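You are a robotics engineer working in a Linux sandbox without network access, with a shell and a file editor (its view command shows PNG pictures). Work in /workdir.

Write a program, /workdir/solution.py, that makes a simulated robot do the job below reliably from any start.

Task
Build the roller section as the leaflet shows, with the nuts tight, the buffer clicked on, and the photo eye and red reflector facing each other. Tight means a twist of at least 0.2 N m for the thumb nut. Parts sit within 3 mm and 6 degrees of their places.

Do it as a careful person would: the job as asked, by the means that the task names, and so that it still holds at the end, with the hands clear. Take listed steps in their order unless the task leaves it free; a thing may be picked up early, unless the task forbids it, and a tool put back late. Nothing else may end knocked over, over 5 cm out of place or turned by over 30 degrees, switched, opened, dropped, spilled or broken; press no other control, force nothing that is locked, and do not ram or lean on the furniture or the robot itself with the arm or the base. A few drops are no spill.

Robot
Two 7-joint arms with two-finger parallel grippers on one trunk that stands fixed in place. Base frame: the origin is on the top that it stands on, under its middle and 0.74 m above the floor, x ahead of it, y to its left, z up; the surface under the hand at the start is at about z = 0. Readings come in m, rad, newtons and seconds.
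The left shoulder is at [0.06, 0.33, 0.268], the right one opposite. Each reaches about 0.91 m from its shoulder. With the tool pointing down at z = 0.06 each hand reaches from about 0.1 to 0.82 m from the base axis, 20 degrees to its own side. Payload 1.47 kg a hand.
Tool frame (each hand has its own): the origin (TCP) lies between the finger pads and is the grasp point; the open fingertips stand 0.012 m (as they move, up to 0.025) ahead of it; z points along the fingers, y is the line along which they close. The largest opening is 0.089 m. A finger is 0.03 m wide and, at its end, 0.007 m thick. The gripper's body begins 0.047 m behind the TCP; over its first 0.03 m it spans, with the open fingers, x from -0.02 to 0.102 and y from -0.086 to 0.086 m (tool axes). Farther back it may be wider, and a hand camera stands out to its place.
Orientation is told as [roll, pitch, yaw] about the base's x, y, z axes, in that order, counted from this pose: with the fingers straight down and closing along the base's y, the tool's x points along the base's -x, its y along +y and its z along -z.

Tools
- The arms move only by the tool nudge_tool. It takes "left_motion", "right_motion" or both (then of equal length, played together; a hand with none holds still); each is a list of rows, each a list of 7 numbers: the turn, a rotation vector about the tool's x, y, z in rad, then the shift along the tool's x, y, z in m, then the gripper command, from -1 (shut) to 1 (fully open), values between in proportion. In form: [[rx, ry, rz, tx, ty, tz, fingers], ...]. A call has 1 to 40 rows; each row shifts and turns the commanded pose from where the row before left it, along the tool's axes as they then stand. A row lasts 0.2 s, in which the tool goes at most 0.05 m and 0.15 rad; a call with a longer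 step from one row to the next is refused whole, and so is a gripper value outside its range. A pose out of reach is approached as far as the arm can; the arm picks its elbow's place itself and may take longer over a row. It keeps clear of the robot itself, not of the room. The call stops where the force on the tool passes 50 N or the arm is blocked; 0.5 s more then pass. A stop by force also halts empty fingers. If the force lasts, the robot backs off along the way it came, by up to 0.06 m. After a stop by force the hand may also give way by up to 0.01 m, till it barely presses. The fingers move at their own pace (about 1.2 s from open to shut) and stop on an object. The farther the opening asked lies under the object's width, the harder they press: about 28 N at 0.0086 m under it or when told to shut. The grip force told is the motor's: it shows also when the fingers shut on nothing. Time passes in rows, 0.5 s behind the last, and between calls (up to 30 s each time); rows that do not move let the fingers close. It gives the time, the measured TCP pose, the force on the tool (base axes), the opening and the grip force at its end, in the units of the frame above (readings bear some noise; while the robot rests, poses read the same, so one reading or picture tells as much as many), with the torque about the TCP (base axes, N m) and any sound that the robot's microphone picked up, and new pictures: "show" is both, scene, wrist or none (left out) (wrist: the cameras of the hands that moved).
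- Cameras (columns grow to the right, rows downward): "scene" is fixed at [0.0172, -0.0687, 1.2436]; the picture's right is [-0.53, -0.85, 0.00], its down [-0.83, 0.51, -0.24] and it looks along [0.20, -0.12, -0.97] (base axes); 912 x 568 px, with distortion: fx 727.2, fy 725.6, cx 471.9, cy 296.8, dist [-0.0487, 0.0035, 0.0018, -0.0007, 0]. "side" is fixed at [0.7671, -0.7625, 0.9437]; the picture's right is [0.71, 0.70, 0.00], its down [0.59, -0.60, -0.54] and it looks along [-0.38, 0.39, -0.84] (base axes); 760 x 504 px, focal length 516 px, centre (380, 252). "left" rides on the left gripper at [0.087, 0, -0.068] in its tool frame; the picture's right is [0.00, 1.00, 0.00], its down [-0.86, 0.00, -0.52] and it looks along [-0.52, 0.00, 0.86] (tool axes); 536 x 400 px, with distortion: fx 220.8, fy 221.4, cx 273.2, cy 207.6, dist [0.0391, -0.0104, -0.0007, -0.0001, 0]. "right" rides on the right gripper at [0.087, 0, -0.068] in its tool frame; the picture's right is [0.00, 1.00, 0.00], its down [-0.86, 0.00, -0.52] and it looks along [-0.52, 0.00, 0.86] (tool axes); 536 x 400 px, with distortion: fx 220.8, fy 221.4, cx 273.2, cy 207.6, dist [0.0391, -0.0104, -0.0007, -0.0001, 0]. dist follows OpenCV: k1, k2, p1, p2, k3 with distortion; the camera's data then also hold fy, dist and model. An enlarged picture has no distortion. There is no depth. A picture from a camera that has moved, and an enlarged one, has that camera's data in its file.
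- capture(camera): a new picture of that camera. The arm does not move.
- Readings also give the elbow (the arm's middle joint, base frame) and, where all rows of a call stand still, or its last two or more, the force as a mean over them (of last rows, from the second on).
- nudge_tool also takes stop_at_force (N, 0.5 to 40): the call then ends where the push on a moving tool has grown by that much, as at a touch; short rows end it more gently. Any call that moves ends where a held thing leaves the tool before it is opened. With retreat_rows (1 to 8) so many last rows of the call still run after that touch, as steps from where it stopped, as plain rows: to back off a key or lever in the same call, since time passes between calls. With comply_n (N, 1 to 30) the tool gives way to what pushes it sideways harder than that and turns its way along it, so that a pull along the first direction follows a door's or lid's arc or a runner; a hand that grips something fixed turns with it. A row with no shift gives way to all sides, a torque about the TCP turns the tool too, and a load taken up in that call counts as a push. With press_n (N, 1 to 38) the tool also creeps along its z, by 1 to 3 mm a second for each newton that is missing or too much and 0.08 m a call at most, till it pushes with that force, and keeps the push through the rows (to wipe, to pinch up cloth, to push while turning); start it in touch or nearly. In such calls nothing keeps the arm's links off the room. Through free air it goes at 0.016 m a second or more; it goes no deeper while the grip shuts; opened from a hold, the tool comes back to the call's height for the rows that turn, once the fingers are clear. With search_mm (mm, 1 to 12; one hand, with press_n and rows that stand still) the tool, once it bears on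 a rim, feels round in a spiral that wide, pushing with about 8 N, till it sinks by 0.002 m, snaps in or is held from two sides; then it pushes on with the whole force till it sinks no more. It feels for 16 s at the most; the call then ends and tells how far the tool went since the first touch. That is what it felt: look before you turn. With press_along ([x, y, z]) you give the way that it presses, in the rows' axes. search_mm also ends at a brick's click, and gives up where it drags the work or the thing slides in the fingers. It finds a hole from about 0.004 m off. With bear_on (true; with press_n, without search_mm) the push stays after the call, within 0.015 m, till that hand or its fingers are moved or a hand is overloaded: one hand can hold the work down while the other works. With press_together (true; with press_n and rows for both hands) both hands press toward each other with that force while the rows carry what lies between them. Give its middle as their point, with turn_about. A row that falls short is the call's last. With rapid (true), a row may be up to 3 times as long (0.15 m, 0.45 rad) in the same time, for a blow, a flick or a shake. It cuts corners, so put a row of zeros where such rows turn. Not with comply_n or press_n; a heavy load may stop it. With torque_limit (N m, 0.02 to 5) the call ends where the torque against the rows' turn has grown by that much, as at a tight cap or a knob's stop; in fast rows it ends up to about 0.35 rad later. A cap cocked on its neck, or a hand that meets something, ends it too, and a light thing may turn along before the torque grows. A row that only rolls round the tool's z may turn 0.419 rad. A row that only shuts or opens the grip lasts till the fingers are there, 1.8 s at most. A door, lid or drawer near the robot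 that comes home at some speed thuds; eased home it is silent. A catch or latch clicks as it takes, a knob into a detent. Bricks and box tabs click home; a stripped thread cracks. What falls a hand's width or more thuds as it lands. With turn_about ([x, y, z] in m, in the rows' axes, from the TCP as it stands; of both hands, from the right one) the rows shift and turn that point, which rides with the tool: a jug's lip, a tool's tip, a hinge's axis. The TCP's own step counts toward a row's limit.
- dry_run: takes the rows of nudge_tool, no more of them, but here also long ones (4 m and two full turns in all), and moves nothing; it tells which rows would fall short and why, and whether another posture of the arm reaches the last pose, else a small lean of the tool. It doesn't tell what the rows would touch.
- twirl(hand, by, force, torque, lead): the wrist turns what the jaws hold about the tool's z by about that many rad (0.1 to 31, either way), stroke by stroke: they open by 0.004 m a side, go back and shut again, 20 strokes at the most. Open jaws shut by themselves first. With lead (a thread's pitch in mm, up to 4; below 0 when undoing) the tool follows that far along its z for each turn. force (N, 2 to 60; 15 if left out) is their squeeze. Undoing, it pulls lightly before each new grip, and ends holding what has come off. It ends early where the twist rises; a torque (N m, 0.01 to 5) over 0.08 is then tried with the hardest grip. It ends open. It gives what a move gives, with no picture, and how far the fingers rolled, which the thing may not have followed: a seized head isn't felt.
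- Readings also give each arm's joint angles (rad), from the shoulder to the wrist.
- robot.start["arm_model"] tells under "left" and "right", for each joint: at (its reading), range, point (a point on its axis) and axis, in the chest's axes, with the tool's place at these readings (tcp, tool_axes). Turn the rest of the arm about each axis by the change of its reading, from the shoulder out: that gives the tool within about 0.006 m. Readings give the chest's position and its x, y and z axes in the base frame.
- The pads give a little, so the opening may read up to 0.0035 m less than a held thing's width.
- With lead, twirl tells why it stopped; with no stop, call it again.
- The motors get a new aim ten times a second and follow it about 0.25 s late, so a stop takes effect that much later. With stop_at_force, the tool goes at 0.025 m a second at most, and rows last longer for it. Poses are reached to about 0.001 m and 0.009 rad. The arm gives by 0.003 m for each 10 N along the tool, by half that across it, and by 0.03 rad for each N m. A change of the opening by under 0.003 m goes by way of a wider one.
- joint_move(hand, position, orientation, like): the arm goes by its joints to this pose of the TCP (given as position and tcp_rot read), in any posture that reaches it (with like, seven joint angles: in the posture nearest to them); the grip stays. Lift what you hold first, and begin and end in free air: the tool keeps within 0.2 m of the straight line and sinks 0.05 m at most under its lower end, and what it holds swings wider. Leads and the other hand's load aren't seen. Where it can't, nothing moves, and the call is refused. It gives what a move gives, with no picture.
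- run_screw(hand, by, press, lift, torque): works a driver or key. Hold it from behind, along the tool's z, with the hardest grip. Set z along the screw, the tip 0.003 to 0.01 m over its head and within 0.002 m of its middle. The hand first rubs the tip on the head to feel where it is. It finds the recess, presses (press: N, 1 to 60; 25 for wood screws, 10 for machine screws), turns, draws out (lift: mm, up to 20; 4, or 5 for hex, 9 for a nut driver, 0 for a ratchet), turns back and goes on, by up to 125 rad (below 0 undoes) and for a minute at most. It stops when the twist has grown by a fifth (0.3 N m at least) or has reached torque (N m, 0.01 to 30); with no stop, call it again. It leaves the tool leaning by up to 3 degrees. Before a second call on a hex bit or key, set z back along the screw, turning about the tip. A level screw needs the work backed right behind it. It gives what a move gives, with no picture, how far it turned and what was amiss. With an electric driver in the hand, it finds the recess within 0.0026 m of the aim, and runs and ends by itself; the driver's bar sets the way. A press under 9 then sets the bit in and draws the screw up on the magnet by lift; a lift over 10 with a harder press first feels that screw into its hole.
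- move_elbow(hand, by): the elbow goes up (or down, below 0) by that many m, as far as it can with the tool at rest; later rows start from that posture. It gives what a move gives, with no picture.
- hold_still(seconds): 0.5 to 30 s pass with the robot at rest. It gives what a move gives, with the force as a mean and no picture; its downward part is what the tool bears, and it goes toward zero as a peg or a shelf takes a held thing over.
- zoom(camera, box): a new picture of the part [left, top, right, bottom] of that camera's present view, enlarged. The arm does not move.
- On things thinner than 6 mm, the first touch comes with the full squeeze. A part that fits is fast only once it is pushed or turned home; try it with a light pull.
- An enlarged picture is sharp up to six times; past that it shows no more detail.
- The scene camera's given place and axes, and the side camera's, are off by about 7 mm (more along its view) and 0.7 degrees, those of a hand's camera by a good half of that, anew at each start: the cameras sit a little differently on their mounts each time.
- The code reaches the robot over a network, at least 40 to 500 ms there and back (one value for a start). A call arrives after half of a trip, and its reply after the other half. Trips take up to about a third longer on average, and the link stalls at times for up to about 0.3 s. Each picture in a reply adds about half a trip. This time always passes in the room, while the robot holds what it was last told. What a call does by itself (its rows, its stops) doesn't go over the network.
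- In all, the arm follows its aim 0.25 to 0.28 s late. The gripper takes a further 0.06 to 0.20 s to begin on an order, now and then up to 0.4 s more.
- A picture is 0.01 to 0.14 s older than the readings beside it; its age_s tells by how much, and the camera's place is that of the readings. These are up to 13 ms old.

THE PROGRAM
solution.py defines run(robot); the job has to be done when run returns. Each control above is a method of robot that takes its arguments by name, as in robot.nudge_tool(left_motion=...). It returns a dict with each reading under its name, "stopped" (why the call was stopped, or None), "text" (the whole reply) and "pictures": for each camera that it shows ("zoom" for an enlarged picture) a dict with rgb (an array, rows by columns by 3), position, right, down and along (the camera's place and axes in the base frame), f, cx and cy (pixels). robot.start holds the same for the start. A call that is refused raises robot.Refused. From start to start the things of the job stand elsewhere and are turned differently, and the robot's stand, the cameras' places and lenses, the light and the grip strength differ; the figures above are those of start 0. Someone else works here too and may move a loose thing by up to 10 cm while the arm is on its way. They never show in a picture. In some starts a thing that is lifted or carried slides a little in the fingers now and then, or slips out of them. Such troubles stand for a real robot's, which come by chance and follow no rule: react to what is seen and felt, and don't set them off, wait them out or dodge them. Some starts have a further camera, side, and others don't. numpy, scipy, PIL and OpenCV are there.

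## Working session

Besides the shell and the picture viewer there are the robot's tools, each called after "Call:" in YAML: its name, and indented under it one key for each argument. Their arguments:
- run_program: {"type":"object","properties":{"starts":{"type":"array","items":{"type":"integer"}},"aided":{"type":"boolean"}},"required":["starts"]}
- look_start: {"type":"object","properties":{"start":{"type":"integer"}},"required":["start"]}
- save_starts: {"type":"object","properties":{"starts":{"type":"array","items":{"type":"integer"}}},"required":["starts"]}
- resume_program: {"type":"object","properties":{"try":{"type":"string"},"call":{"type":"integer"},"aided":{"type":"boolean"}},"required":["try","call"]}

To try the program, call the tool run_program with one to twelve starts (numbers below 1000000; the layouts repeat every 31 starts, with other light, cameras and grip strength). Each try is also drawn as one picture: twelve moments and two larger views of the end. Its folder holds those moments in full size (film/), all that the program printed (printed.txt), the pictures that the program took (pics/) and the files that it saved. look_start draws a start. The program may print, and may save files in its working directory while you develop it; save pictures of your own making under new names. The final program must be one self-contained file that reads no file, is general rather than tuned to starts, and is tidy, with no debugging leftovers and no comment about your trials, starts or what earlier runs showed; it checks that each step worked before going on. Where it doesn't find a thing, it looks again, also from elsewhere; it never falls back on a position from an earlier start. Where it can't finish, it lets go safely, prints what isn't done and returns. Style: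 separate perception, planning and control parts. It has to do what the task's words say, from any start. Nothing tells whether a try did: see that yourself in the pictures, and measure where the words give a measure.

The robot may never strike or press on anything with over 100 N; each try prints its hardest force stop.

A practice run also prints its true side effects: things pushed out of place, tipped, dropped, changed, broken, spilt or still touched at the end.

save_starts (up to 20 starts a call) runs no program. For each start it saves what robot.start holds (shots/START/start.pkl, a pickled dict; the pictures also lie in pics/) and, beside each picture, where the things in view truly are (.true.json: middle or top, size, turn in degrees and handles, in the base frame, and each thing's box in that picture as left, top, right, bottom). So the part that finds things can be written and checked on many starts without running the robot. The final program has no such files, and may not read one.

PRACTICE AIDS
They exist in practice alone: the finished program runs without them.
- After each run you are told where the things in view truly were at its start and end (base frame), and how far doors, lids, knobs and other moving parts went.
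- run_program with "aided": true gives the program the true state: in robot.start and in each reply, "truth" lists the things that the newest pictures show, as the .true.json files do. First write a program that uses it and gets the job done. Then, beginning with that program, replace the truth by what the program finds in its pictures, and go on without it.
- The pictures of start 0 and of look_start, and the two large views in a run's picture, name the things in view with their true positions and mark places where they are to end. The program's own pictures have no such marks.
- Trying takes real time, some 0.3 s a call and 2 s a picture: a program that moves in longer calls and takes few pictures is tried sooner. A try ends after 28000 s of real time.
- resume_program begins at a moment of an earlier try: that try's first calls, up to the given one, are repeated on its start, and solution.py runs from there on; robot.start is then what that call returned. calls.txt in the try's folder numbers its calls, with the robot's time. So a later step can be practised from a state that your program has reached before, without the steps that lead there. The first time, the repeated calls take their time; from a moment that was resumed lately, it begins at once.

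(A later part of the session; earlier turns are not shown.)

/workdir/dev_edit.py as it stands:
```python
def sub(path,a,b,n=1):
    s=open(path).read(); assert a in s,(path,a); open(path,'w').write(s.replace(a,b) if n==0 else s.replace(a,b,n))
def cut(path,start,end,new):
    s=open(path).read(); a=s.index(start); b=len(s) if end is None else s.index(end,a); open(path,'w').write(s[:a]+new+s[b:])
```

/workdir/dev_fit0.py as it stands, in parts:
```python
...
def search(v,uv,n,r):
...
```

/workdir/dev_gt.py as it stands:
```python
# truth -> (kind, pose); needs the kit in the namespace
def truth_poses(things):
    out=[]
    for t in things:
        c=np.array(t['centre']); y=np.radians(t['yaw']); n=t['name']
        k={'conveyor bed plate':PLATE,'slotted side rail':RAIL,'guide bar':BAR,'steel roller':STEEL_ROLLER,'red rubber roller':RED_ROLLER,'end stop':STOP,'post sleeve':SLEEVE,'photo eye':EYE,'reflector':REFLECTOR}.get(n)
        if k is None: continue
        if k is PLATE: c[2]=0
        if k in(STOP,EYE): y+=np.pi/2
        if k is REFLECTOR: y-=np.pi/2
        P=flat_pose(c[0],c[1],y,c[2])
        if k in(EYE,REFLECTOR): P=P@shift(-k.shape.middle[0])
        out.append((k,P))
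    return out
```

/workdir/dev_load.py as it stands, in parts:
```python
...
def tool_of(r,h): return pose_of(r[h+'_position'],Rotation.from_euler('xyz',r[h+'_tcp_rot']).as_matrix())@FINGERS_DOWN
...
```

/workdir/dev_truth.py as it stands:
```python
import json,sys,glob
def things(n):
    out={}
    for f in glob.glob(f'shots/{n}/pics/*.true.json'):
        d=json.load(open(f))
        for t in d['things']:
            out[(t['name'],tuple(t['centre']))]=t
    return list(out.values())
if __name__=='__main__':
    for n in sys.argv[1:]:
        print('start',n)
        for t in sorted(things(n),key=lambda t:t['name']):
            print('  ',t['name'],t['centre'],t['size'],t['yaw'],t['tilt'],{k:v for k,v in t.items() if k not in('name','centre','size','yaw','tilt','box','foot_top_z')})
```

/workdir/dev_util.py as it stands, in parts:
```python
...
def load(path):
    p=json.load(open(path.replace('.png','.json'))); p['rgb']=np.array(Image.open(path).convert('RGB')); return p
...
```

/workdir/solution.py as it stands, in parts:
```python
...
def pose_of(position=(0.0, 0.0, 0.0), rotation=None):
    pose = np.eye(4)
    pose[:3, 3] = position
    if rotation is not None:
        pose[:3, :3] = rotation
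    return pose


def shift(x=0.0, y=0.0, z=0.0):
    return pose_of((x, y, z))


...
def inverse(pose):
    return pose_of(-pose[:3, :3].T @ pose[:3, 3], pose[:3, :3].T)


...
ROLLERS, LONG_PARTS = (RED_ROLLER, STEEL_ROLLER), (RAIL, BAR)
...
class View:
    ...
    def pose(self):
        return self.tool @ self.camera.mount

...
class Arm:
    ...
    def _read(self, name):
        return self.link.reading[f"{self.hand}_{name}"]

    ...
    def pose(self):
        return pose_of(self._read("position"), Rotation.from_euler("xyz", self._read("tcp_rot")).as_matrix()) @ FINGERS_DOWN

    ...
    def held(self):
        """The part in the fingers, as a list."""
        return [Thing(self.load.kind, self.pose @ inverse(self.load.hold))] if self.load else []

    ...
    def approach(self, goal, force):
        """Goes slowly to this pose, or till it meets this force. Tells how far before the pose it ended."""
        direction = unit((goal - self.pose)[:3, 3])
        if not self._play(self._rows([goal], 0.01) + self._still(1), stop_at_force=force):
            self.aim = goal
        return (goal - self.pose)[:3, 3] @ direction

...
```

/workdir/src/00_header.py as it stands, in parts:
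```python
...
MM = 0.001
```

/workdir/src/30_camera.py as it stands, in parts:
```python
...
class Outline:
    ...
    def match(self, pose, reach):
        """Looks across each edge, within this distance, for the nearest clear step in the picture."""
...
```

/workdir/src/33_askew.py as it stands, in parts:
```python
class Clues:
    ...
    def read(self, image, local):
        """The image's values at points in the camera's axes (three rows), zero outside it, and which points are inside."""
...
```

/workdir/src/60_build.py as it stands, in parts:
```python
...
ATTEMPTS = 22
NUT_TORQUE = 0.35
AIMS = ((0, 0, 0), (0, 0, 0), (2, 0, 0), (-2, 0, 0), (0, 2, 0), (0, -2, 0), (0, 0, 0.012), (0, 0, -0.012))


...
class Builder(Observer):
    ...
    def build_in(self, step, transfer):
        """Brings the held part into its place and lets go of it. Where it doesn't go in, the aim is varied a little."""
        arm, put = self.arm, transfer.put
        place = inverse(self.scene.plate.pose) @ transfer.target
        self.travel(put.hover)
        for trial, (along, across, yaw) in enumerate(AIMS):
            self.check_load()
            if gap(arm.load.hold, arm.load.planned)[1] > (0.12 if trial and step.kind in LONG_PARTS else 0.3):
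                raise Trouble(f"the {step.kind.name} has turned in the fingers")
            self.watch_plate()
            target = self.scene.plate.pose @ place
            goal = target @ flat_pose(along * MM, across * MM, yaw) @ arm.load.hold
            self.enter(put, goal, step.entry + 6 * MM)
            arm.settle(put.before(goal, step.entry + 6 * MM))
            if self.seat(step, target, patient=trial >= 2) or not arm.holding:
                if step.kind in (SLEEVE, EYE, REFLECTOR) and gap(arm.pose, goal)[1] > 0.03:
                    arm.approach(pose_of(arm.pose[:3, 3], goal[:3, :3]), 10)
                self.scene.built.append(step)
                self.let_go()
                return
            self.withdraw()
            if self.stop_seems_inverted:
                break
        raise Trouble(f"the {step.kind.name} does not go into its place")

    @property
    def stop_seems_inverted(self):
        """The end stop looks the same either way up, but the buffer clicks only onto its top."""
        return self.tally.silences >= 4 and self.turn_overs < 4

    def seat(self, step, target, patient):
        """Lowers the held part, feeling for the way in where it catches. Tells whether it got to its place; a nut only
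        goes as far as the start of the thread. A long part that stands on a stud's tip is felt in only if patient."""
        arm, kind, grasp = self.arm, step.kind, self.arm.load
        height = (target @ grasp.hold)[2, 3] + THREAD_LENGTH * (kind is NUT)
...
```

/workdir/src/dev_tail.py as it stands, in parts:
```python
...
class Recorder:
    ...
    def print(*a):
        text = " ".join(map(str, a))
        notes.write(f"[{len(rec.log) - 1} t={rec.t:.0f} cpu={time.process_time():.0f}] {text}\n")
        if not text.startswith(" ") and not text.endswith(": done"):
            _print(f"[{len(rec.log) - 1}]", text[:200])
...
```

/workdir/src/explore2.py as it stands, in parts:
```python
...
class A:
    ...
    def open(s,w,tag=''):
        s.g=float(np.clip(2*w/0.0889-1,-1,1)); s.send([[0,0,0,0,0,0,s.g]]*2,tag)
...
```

View /tmp/s.png

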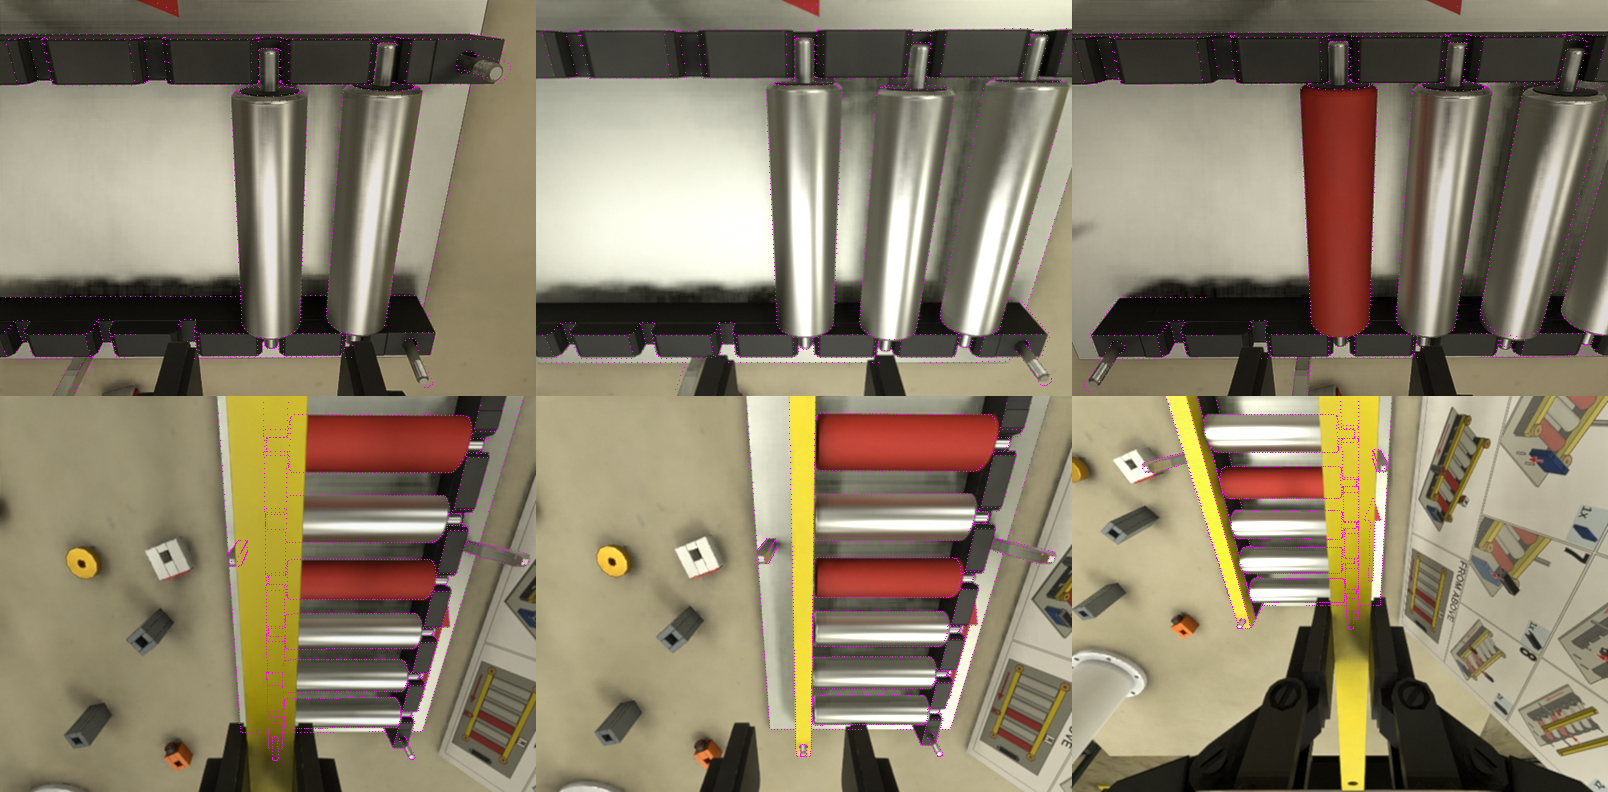

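```bash
cd /workdir; cat > /tmp/bias.py <<'E'
exec(open('/workdir/dev_load.py').read())
import re
rows=[]
for r in sorted(glob.glob('/workdir/runs/031_start*')):
    log=pickle.load(open(r+'/log.pkl','rb')); notes=open(r+'/notes.txt').read().split('\n')
    for j,l in enumerate(notes):
        m=re.match(r'\[(\d+) .*seat (steel|red) roller (\S+) (\S+) aside \S+ \[\s*(\S+)\s+(\S+)\s*\]',l)
        if not m or 'verify' not in notes[j+1]: continue
        i=int(m[1]); e=log[i]; h='left' if 'left_motion' in e[1] else 'right'; T=tool_of(e[2],h)
        ver=re.search(r'verify (\S+) \[\s*(\S+)\s+(\S+)',notes[j+1])
        z=next(x for x in log[i:] if x[0]=='zoom'); tr=z[2].get('truth')
        if not rows: print(type(tr), tr[0] if isinstance(tr,list) else tr)
        name=lambda t:t.get('name',t.get('what',''))
        plate=[t for x in log[:i+8] if x[2].get('truth') for t in x[2]['truth'] if 'plate' in name(t)][-1]
        rol=min((t for t in tr if 'roller' in name(t) and 'middle' in t),key=lambda t:np.linalg.norm(np.array(t['middle'][:2])-T[:2,3]))
        a=np.radians([v for k,v in plate.items() if 'turn' in k][0]); vv=np.array([-np.sin(a),np.cos(a)]); s=np.sign(vv@T[:2,0])
        err=s*vv@(np.array(rol['middle'][:2])-plate['middle'][:2])/MM
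        rows.append((T[0,0],float(m[5]),err,s*float(ver[3]),m[2]=='red',e[2][h+'_ft_force'][0]))
R=np.array(rows); print(len(R)); print('tool x in base x, believed, true, verify, red'); 
for sel,n in ((R[:,0]>0,'tool x outward'),(R[:,0]<0,'tool x inward')):
    if sel.any(): print(n,sel.sum(),'believed %.2f+-%.2f true %.2f+-%.2f true-believed %.2f+-%.2f verify %.2f+-%.2f'%(R[sel,1].mean(),R[sel,1].std(),R[sel,2].mean(),R[sel,2].std(),(R[sel,2]-R[sel,1]).mean(),(R[sel,2]-R[sel,1]).std(),R[sel,3].mean(),R[sel,3].std()))
print(np.corrcoef(R[:,1:4].T)); print(R[np.argsort(R[:,2])][:,:5].round(1).tolist())
E
./py /tmp/bias.py
```

```text
<class 'list'> {'name': 'conveyor bed plate', 'centre': [0.425, -0.229, 0.046], 'size': [0.363, 0.224, 0.091], 'yaw': 91.0, 'tilt': 0, 'foot_top_z': [0.0, 0.091]}Traceback (most recent call last):
  File "/tmp/bias.py", line 15, in <module>
    rol=min((t for t in tr if 'roller' in name(t) and 'middle' in t),key=lambda t:np.linalg.norm(np.array(t['middle'][:2])-T[:2,3]))
ValueError: min() iterable argument is empty
```

```bash
cd /workdir; sed -i "s/'middle'/'centre'/g; s/if 'turn' in k/if 'yaw' in k/" /tmp/bias.py; ./py /tmp/bias.py
```

```text
<class 'list'> {'name': 'conveyor bed plate', 'centre': [0.425, -0.229, 0.046], 'size': [0.363, 0.224, 0.091], 'yaw': 91.0, 'tilt': 0, 'foot_top_z': [0.0, 0.091]}
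48
tool x in base x, believed, true, verify, red
tool x outward 48 believed 0.45+-0.94 true -0.26+-1.13 true-believed -0.71+-0.79 verify 0.10+-0.63
[[1.   0.73 0.66]
 [0.73 1.   0.64]
 [0.66 0.64 1.  ]]
[[1.0, -1.0, -2.1, -1.6, 0.0], [1.0, 0.8, -2.0, -1.1, 0.0], [1.0, -0.3, -2.0, -0.4, 0.0], [1.0, 0.4, -2.0, 0.1, 0.0], [1.0, -1.6, -2.0, 0.8, 0.0], [1.0, 0.3, -1.7, -0.0, 0.0], [1.0, -0.9, -1.5, -1.0, 0.0], [1.0, -1.0, -1.3, -0.5, 0.0], [1.0, -0.3, -1.3, -0.5, 0.0], [1.0, -0.4, -1.2, -0.8, 0.0], [1.0, -0.2, -1.2, -0.4, 1.0], [1.0, -0.5, -1.0, -0.6, 1.0], [1.0, -0.8, -0.9, -0.7, 0.0], [1.0, -0.7, -0.9, -0.6, 1.0], [1.0, -0.3, -0.9, -0.0, 0.0], [1.0, -0.6, -0.9, -0.7, 0.0], [1.0, -0.5, -0.9, -0.9, 1.0], [1.0, 0.7, -0.8, 0.6, 0.0], [1.0, 1.1, -0.7, 0.6, 1.0], [1.0, 0.7, -0.6, -0.0, 1.0], [1.0, 0.4, -0.5, 0.5, 0.0], [1.0, 1.1, -0.5, 0.9, 0.0], [1.0, 0.3, -0.4, 0.2, 1.0], [1.0, 0.9, -0.3, 0.1, 1.0], [1.0, 0.4, -0.3, 0.2, 1.0], [1.0, 0.7, -0.1, 0.7, 1.0], [1.0, 0.5, -0.1, 0.9, 1.0], [1.0, 0.7, -0.0, 0.0, 1.0], [1.0, 0.9, -0.0, 0.4, 1.0], [1.0, 0.8, 0.0, 0.5, 0.0], [1.0, 0.6, 0.0, 0.2, 0.0], [1.0, 1.0, 0.0, 0.4, 0.0], [1.0, 0.8, 0.1, 0.4, 0.0], [1.0, 0.4, 0.3, 0.1, 1.0], [1.0, 0.5, 0.3, 0.3, 0.0], [1.0, 0.9, 0.3, 0.6, 0.0], [1.0, 1.6, 0.4, 0.6, 1.0], [1.0, 0.2, 0.4, 0.2, 0.0], [1.0, 2.1, 0.5, 0.6, 0.0], [1.0, -0.3, 0.6, -0.2, 0.0], [1.0, 1.4, 0.9, -0.1, 0.0], [1.0, 0.8, 1.0, 0.5, 0.0], [1.0, 2.1, 1.0, 0.1, 0.0], [1.0, -0.2, 1.5, 0.2, 0.0], [1.0, 1.7, 1.7, 1.2, 0.0], [1.0, 1.5, 1.9, 0.7, 0.0], [1.0, 1.6, 2.0, 1.1, 0.0], [1.0, 3.3, 3.0, 1.1, 1.0]]
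```

```bash
cd /workdir; for r in runs/034_start*; do echo $r $(stat -c %y $r/solution.py | cut -c12-19) $(ls -tr $r/pics/*zoom.png | head -1 | xargs stat -c %y | cut -c12-19) $(stat -c %y $r/film.png | cut -c12-19); done
cat > /tmp/e2.py <<'E'
exec(open('/workdir/dev_edit.py').read())
P='/workdir/src/60_build.py'
sub(P,'''NUT_TORQUE = 0.35
''','''NUT_TORQUE = 0.35
ROLLER_PLAY, ROLLER_OFFSET = 2 * MM, 0.7 * MM
''')
sub(P,'''                    arm.approach(pose_of(arm.pose[:3, 3], goal[:3, :3]), 10)
''','''                    arm.approach(pose_of(arm.pose[:3, 3], goal[:3, :3]), 10)
                if step.kind in ROLLERS and arm.holding:
                    self.centre(target)
''')
sub(P,'''    @property
    def stop_seems_inverted(self):''','''    def centre(self, target):
        """Slides a seated roller to the middle of its play between the rails. A held roller seems to lie further along
        the tool's x than it does, by the offset."""
        arm = self.arm
        aside = (arm.held[0].pose - target)[:3, 3] @ arm.pose[:3, 0] - ROLLER_OFFSET
        goal = arm.pose @ shift(-np.clip(aside, -ROLLER_PLAY, ROLLER_PLAY))
        for _ in range(3):
            print("  centre", round(aside / MM, 1), np.round((inverse(goal) @ arm.pose)[:3, 3] / MM, 1), np.round(arm._read("ft_force"), 1))
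            if abs((inverse(goal) @ arm.pose)[0, 3]) < 0.5 * MM:
                break
            arm.approach(goal, 4)

    @property
    def stop_seems_inverted(self):''')
E
./py /tmp/e2.py; ./mk "dict(steps=[0,1,2,3,4])"
```

```text
runs/034_start85 19:20:11 00:00:00 00:00:00
runs/034_start86 19:20:12 00:00:00 00:00:00
runs/034_start87 19:20:43 00:00:00 00:00:00
runs/034_start88 19:20:12 00:00:00 00:00:00
runs/034_start89 19:20:45 00:00:00 00:00:00
runs/034_start90 19:20:12 00:00:00 00:00:00
runs/034_start91 19:20:41 00:00:00 00:00:00
runs/034_start92 19:20:43 00:00:00 00:00:00
3037 lines
```

Call:
run_program:
  starts: [79,86]
  aided: true

```text
start 79: the program ran to its end; ended at 298 s after 145 calls; force stops 0; side effects: none; picture: runs/035_start79/film.png
truly, at the start (base frame, m): conveyor bed plate middle [0.44, -0.092, 0.046], turned -95.0 degrees; slotted side rail middle [0.363, -0.329, 0.018], turned -9.0 degrees; guide bar middle [0.374, -0.449, 0.009], turned 0.0 degrees; slotted side rail middle [0.324, -0.395, 0.018], turned 2.0 degrees; guide bar middle [0.275, -0.547, 0.009], turned -1.0 degrees; steel roller middle [0.274, 0.195, 0.022], turned -85.0 degrees; steel roller middle [0.366, 0.203, 0.022], turned -85.0 degrees; steel roller middle [0.505, 0.215, 0.022], turned -85.0 degrees; red rubber roller middle [0.413, 0.207, 0.022], turned -85.0 degrees; steel roller middle [0.32, 0.199, 0.022], turned -85.0 degrees; red rubber roller middle [0.459, 0.211, 0.022], turned -85.0 degrees; end stop middle [0.271, 0.381, 0.031], turned -88.0 degrees; post sleeve middle [0.26, -0.173, 0.028], turned 105.0 degrees; post sleeve middle [0.202, -0.24, 0.028], turned 74.0 degrees; photo eye middle [0.249, -0.012, 0.011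], turned -169.0 degrees; reflector middle [0.094, 0.189, 0.011], turned 32.0 degrees
truly, at the end (base frame, m): conveyor bed plate middle [0.44, -0.092, 0.046], turned -95.0 degrees; slotted side rail middle [0.512, -0.081, 0.028], turned 85.0 degrees; guide bar middle [0.374, -0.449, 0.009], turned 0.0 degrees; slotted side rail middle [0.372, -0.069, 0.028], turned 85.0 degrees; guide bar middle [0.275, -0.547, 0.009], turned -1.0 degrees; steel roller middle [0.452, 0.04, 0.038], turned 175.0 degrees; steel roller middle [0.444, -0.053, 0.038], turned 175.0 degrees; steel roller middle [0.506, 0.215, 0.022], turned -85.0 degrees; red rubber roller middle [0.414, 0.207, 0.022], turned -85.0 degrees; steel roller middle [0.447, -0.006, 0.038], turned 175.0 degrees; red rubber roller middle [0.46, 0.211, 0.022], turned -85.0 degrees; end stop middle [0.271, 0.381, 0.031], turned -88.0 degrees; post sleeve middle [0.26, -0.173, 0.028], turned 105.0 degrees; post sleeve middle [0.202, -0.24, 0.028], turned 74.0 degrees; photo eye middle [0.249, -0.012, 0.011], turned -169.0 degrees; reflector middle [0.094, 0.189, 0.011], turned 32.0 degrees
[41] stock lacking: [] weak: []
[145] end; done 5 t 298 cpu 21 MB 266

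start 86: the program ran to its end; ended at 315 s after 156 calls; force stops 0; side effects: none; picture: runs/035_start86/film.png
truly, at the start (base frame, m): conveyor bed plate middle [0.44, 0.012, 0.046], turned 90.0 degrees; slotted side rail middle [0.467, -0.255, 0.018], turned -4.0 degrees; guide bar middle [0.408, -0.534, 0.009], turned -16.0 degrees; slotted side rail middle [0.419, -0.331, 0.018], turned -179.0 degrees; guide bar middle [0.419, -0.409, 0.009], turned -15.0 degrees; steel roller middle [0.221, 0.325, 0.022], turned -91.0 degrees; steel roller middle [0.314, 0.323, 0.022], turned -91.0 degrees; steel roller middle [0.468, 0.501, 0.016], turned 14.0 degrees; red rubber roller middle [0.36, 0.322, 0.022], turned -91.0 degrees; steel roller middle [0.267, 0.324, 0.022], turned -91.0 degrees; red rubber roller middle [0.407, 0.321, 0.022], turned -91.0 degrees; end stop middle [0.282, 0.465, 0.031], turned -121.0 degrees; post sleeve middle [0.253, -0.03, 0.028], turned 126.0 degrees; post sleeve middle [0.16, -0.143, 0.028], turned -167.0 degrees; photo eye middle [0.245, -0.203, 0.011], turned 26.0 degrees; reflector middle [0.277, 0.031, 0.011], turned 18.0 degrees
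truly, at the end (base frame, m): conveyor bed plate middle [0.437, 0.011, 0.046], turned 90.0 degrees; slotted side rail middle [0.507, -0.007, 0.028], turned 90.0 degrees; guide bar middle [0.408, -0.534, 0.009], turned -16.0 degrees; slotted side rail middle [0.367, -0.006, 0.028], turned -90.0 degrees; guide bar middle [0.419, -0.409, 0.009], turned -15.0 degrees; steel roller middle [0.22, 0.325, 0.022], turned -92.0 degrees; steel roller middle [0.436, -0.075, 0.038], turned 0.0 degrees; steel roller middle [0.437, -0.121, 0.038], turned 0.0 degrees; red rubber roller middle [0.361, 0.322, 0.022], turned -91.0 degrees; steel roller middle [0.438, -0.028, 0.038], turned 180.0 degrees; red rubber roller middle [0.407, 0.321, 0.022], turned -91.0 degrees; end stop middle [0.282, 0.465, 0.031], turned -121.0 degrees; post sleeve middle [0.253, -0.03, 0.028], turned 126.0 degrees; post sleeve middle [0.16, -0.143, 0.028], turned -167.0 degrees; photo eye middle [0.245, -0.203, 0.011], turned 26.0 degrees; reflector middle [0.277, 0.031, 0.011], turned 18.0 degrees
[41] stock lacking: [] weak: []
[156] end; done 5 t 315 cpu 17 MB 245
```

```bash
cd /workdir; cp backup/solution_032.py solution.py; grep -h "seat .*roller\|centre\|verify" runs/035_start*/notes.txt | cut -c1-130
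```

```text
[61 t=149 cpu=12]   verify 0.91 [-0.6  0.6  1.1] -0.1
[81 t=190 cpu=13]   verify 0.92 [ 0.8 -0.   1.2] -0.0
[96 t=216 cpu=16]   seat steel roller 0.1 0.1 aside 0.7 [0.7 0.2] 
[96 t=216 cpu=16]   centre -0.0 [-0.  0.  0.] [-0.4 -0.3  4.4]
[99 t=220 cpu=16]   verify 1.12 [0.6 0.6 0.9] 0.2
[114 t=247 cpu=19]   seat steel roller 0.1 0.1 aside 2.1 [ 1.5 -1.4] 
[114 t=247 cpu=19]   centre 0.8 [ 0.8  0.  -0. ] [-0.6  0.8  0.8]
[115 t=248 cpu=19]   centre 0.8 [ 0.7  0.  -0. ] [ 0.2 -0.4  0.1]
[116 t=249 cpu=19]   centre 0.8 [-0.5  0.2  0.1] [-0.1 -0.9 -0.7]
[119 t=252 cpu=19]   verify 1.07 [-2.3  0.2  0.8] -0.1
[140 t=287 cpu=21]   seat steel roller 0.0 0.0 aside 1.2 [-1.1  0.4] 
[140 t=287 cpu=21]   centre -1.8 [-1.8  0.  -0. ] [-0.3  0.   0.4]
[141 t=288 cpu=21]   centre -1.8 [-0.2 -0.6  0.1] [-1.1  0.8 -0.4]
[144 t=292 cpu=21]   verify 1.09 [-0.1  0.8  0.7] -0.0
[64 t=157 cpu=11]   verify 0.89 [-0.8  2.6  1.1] -0.3
[85 t=192 cpu=12]   verify 0.89 [0.3 0.3 1. ] -0.2
[105 t=228 cpu=14]   seat steel roller -0.2 -0.2 aside 1.8 [0.8 1.3] 
[105 t=228 cpu=14]   centre 0.1 [ 0.1  0.  -0. ] [0.5 0.9 1.7]
[108 t=232 cpu=14]   verify 1.13 [-0.5 -1.   1.6] 0.3
[127 t=260 cpu=15]   seat steel roller 0.0 0.0 aside 0.9 [0.9 0.1] 
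[127 t=260 cpu=15]   centre 0.2 [0.2 0.  0. ] [ 0.3 -0.6  0.2]
[130 t=263 cpu=15]   verify 1.1 [ 0.  -1.   1.3] -0.1
[150 t=302 cpu=17]   seat steel roller -0.1 -0.1 aside 0.5 [-0.2  0.2] 
[150 t=302 cpu=17]   centre -0.9 [-0.9  0.   0. ] [-1.5 -1.7  5.2]
[151 t=304 cpu=17]   centre -0.9 [-0.9  0.   0. ] [-1.9 -2.5  4.6]
[152 t=304 cpu=17]   centre -0.9 [ 0.3 -0.1 -0.3] [-2.9 -2.   4.3]
[155 t=308 cpu=17]   verify 0.97 [-0.2 -0.6 -1.1] -0.1
```

```bash
cd /workdir; cmp solution.py backup/solution_032.py && echo "solution.py = tested version"; cat > /tmp/p.py <<'E'
import pickle
log=pickle.load(open('/workdir/runs/035_start86/log.pkl','rb')); last=None
for i,e in enumerate(log):
    for t in e[2].get('truth') or []:
        if 'plate' in t['name'] and t['centre']!=last: print(i,e[0],t['centre']); last=t['centre']
E
./py /tmp/p.py; grep -n "" runs/035_start86/notes.txt | sed -n 1,30p | cut -c1-140
```

```text
solution.py = tested version
0 start [0.44, 0.012, 0.046]
59 nudge_tool [0.437, 0.011, 0.046]
1:[0 t=0 cpu=1]  env {'OPENBLAS_NUM_THREADS': '1', 'OMP_NUM_THREADS': '1'}
2:[41 t=89 cpu=10] stock lacking: [] weak: []
3:[47 t=111 cpu=11]   near side rail 0.88 [np.float64(0.78)] [-0.4 -0.1]
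4:[52 t=120 cpu=11]  picked side rail right final cost 0.9 lean 0 at [ 0.419 -0.331  0.018] width 16.2
5:[54 t=124 cpu=11]   in hand side rail 0.68 -0.1 0.6 0.0
6:[55 t=124 cpu=11]   plate 0.85 [-1.1  0.7]
7:[60 t=151 cpu=11]   eased [-1.2 -0.7  6.7] -0.27 -> [2.1 1.8 2.4] [ 0.   -0.02 -0.05]
8:[61 t=152 cpu=11]   eased [2.1 1.8 0.4] -0.05 -> [-0.5  0.3  3.7] [ 0.01 -0.02  0.01]
9:[61 t=152 cpu=11]   seat side rail 50.9 -1.0 aside 3.3 [-0.8 -2.8] 
10:[64 t=157 cpu=11]   verify 0.89 [-0.8  2.6  1.1] -0.3
11:[64 t=157 cpu=11] side rail 1: done
12:[71 t=167 cpu=12]   near side rail 0.88 [np.float64(0.77)] [0.  0.1]
13:[76 t=177 cpu=12]  picked side rail right final cost 1.0 lean 0 at [ 0.467 -0.255  0.018] width 16.2
14:[78 t=180 cpu=12]   in hand side rail 0.7 -0.2 0.8 0.0
15:[79 t=180 cpu=12]   plate 0.73 [-1.8 -1.4]
16:[82 t=187 cpu=12]   seat side rail 0.0 0.0 aside 1.1 [-0.5 -0.7] 
17:[85 t=192 cpu=12]   verify 0.89 [0.3 0.3 1. ] -0.2
18:[85 t=192 cpu=12] side rail 2: done
19:[91 t=205 cpu=13]   near steel roller 0.89 [np.float64(1.0)] [1.  0.5]
20:[96 t=214 cpu=13]  picked steel roller left final cost 0.1 lean 0 at [0.468 0.501 0.016] width 31.8
21:[98 t=219 cpu=13]   in hand steel roller 1.15 1.0 -1.3 -0.5
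22:[99 t=219 cpu=14]   plate 0.63 [-1.2 -0. ]
23:[105 t=228 cpu=14]   seat steel roller -0.2 -0.2 aside 1.8 [0.8 1.3] 
24:[105 t=228 cpu=14]   centre 0.1 [ 0.1  0.  -0. ] [0.5 0.9 1.7]
25:[108 t=232 cpu=14]   verify 1.13 [-0.5 -1.   1.6] 0.3
26:[108 t=232 cpu=14] steel roller in slot 1: done
27:[113 t=238 cpu=15]   near steel roller 0.87 [np.float64(1.0)] [-0.4 -0.2]
28:[120 t=250 cpu=15]  picked steel roller left final cost 5.7 lean 0 at [0.314 0.322 0.022] width 31.4
29:[122 t=253 cpu=15]   in hand steel roller 1.1 0.5 -1.3 -0.4
30:[123 t=253 cpu=15]   plate 0.62 [ 0.  -0.1]
```

```bash
cd /workdir; cp -r src backup/src_035_centring; cp backup/src_032/*.py src/; ./mk; cmp solution.py runs/034_start92/solution.py && echo "identical to the tested file"; grep -nE "open\(|pickle|truth|import os" solution.py
```

```text
2847 lines
identical to the tested file
```

Call:
run_program:
  starts: [93]

```text
start 93: the program ran to its end; ended at 1916 s after 612 calls; force stops 0; side effects: none; picture: runs/036_start93/film.png
truly, at the start (base frame, m): conveyor bed plate middle [0.433, -0.232, 0.046], turned -91.0 degrees; slotted side rail middle [0.397, -0.451, 0.018], turned -4.0 degrees; guide bar middle [0.387, -0.69, 0.009], turned -174.0 degrees; slotted side rail middle [0.355, -0.508, 0.018], turned -1.0 degrees; guide bar middle [0.255, -0.559, 0.009], turned -5.0 degrees; steel roller middle [0.245, 0.1, 0.022], turned -90.0 degrees; steel roller middle [0.192, -0.03, 0.016], turned 11.0 degrees; steel roller middle [0.477, 0.1, 0.022], turned -90.0 degrees; red rubber roller middle [0.384, 0.1, 0.022], turned -90.0 degrees; steel roller middle [0.291, 0.1, 0.022], turned -90.0 degrees; red rubber roller middle [0.476, 0.288, 0.016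], turned 127.0 degrees; end stop middle [0.339, 0.222, 0.031], turned -79.0 degrees; post sleeve middle [0.28, -0.175, 0.028], turned 162.0 degrees; post sleeve middle [0.221, -0.255, 0.028], turned -124.0 degrees; photo eye middle [0.091, -0.143, 0.011], turned -177.0 degrees; reflector middle [0.282, -0.24, 0.011], turned 117.0 degrees
truly, at the end (base frame, m): conveyor bed plate middle [0.431, -0.232, 0.046], turned -90.0 degrees; slotted side rail middle [0.36, -0.214, 0.028], turned 90.0 degrees; guide bar middle [0.361, -0.214, 0.055], turned -90.0 degrees; slotted side rail middle [0.501, -0.215, 0.028], turned 90.0 degrees; guide bar middle [0.5, -0.215, 0.055], turned 90.0 degrees; steel roller middle [0.43, -0.191, 0.038], turned 180.0 degrees; steel roller middle [0.43, -0.145, 0.038], turned 0.0 degrees; steel roller middle [0.432, -0.099, 0.038], turned 180.0 degrees; red rubber roller middle [0.431, -0.237, 0.038], turned 180.0 degrees; steel roller middle [0.429, -0.283, 0.038], turned 180.0 degrees; red rubber roller middle [0.43, -0.329, 0.038], turned 180.0 degrees; end stop middle [0.43, -0.398, 0.041], turned -90.0 degrees; post sleeve middle [0.528, -0.261, 0.038], turned -1.0 degrees; post sleeve middle [0.333, -0.26, 0.038], turned -90.0 degrees; photo eye middle [0.34, -0.261, 0.077], turned -90.0 degrees; reflector middle [0.524, -0.261, 0.077], turned -90.0 degrees
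side rail 1: done
side rail 2: done
steel roller in slot 1: done
steel roller in slot 2: done
steel roller in slot 3: done
red roller in slot 4: done
steel roller in slot 5: done
red roller in slot 6: done
guide bar 1: done
guide bar 2: done
thumb nut 1: done
thumb nut 2: done
thumb nut 3: done
thumb nut 4: done
end stop: done
buffer: done
post sleeve 1: done
post sleeve 2: done
photo eye: done
reflector: done
```

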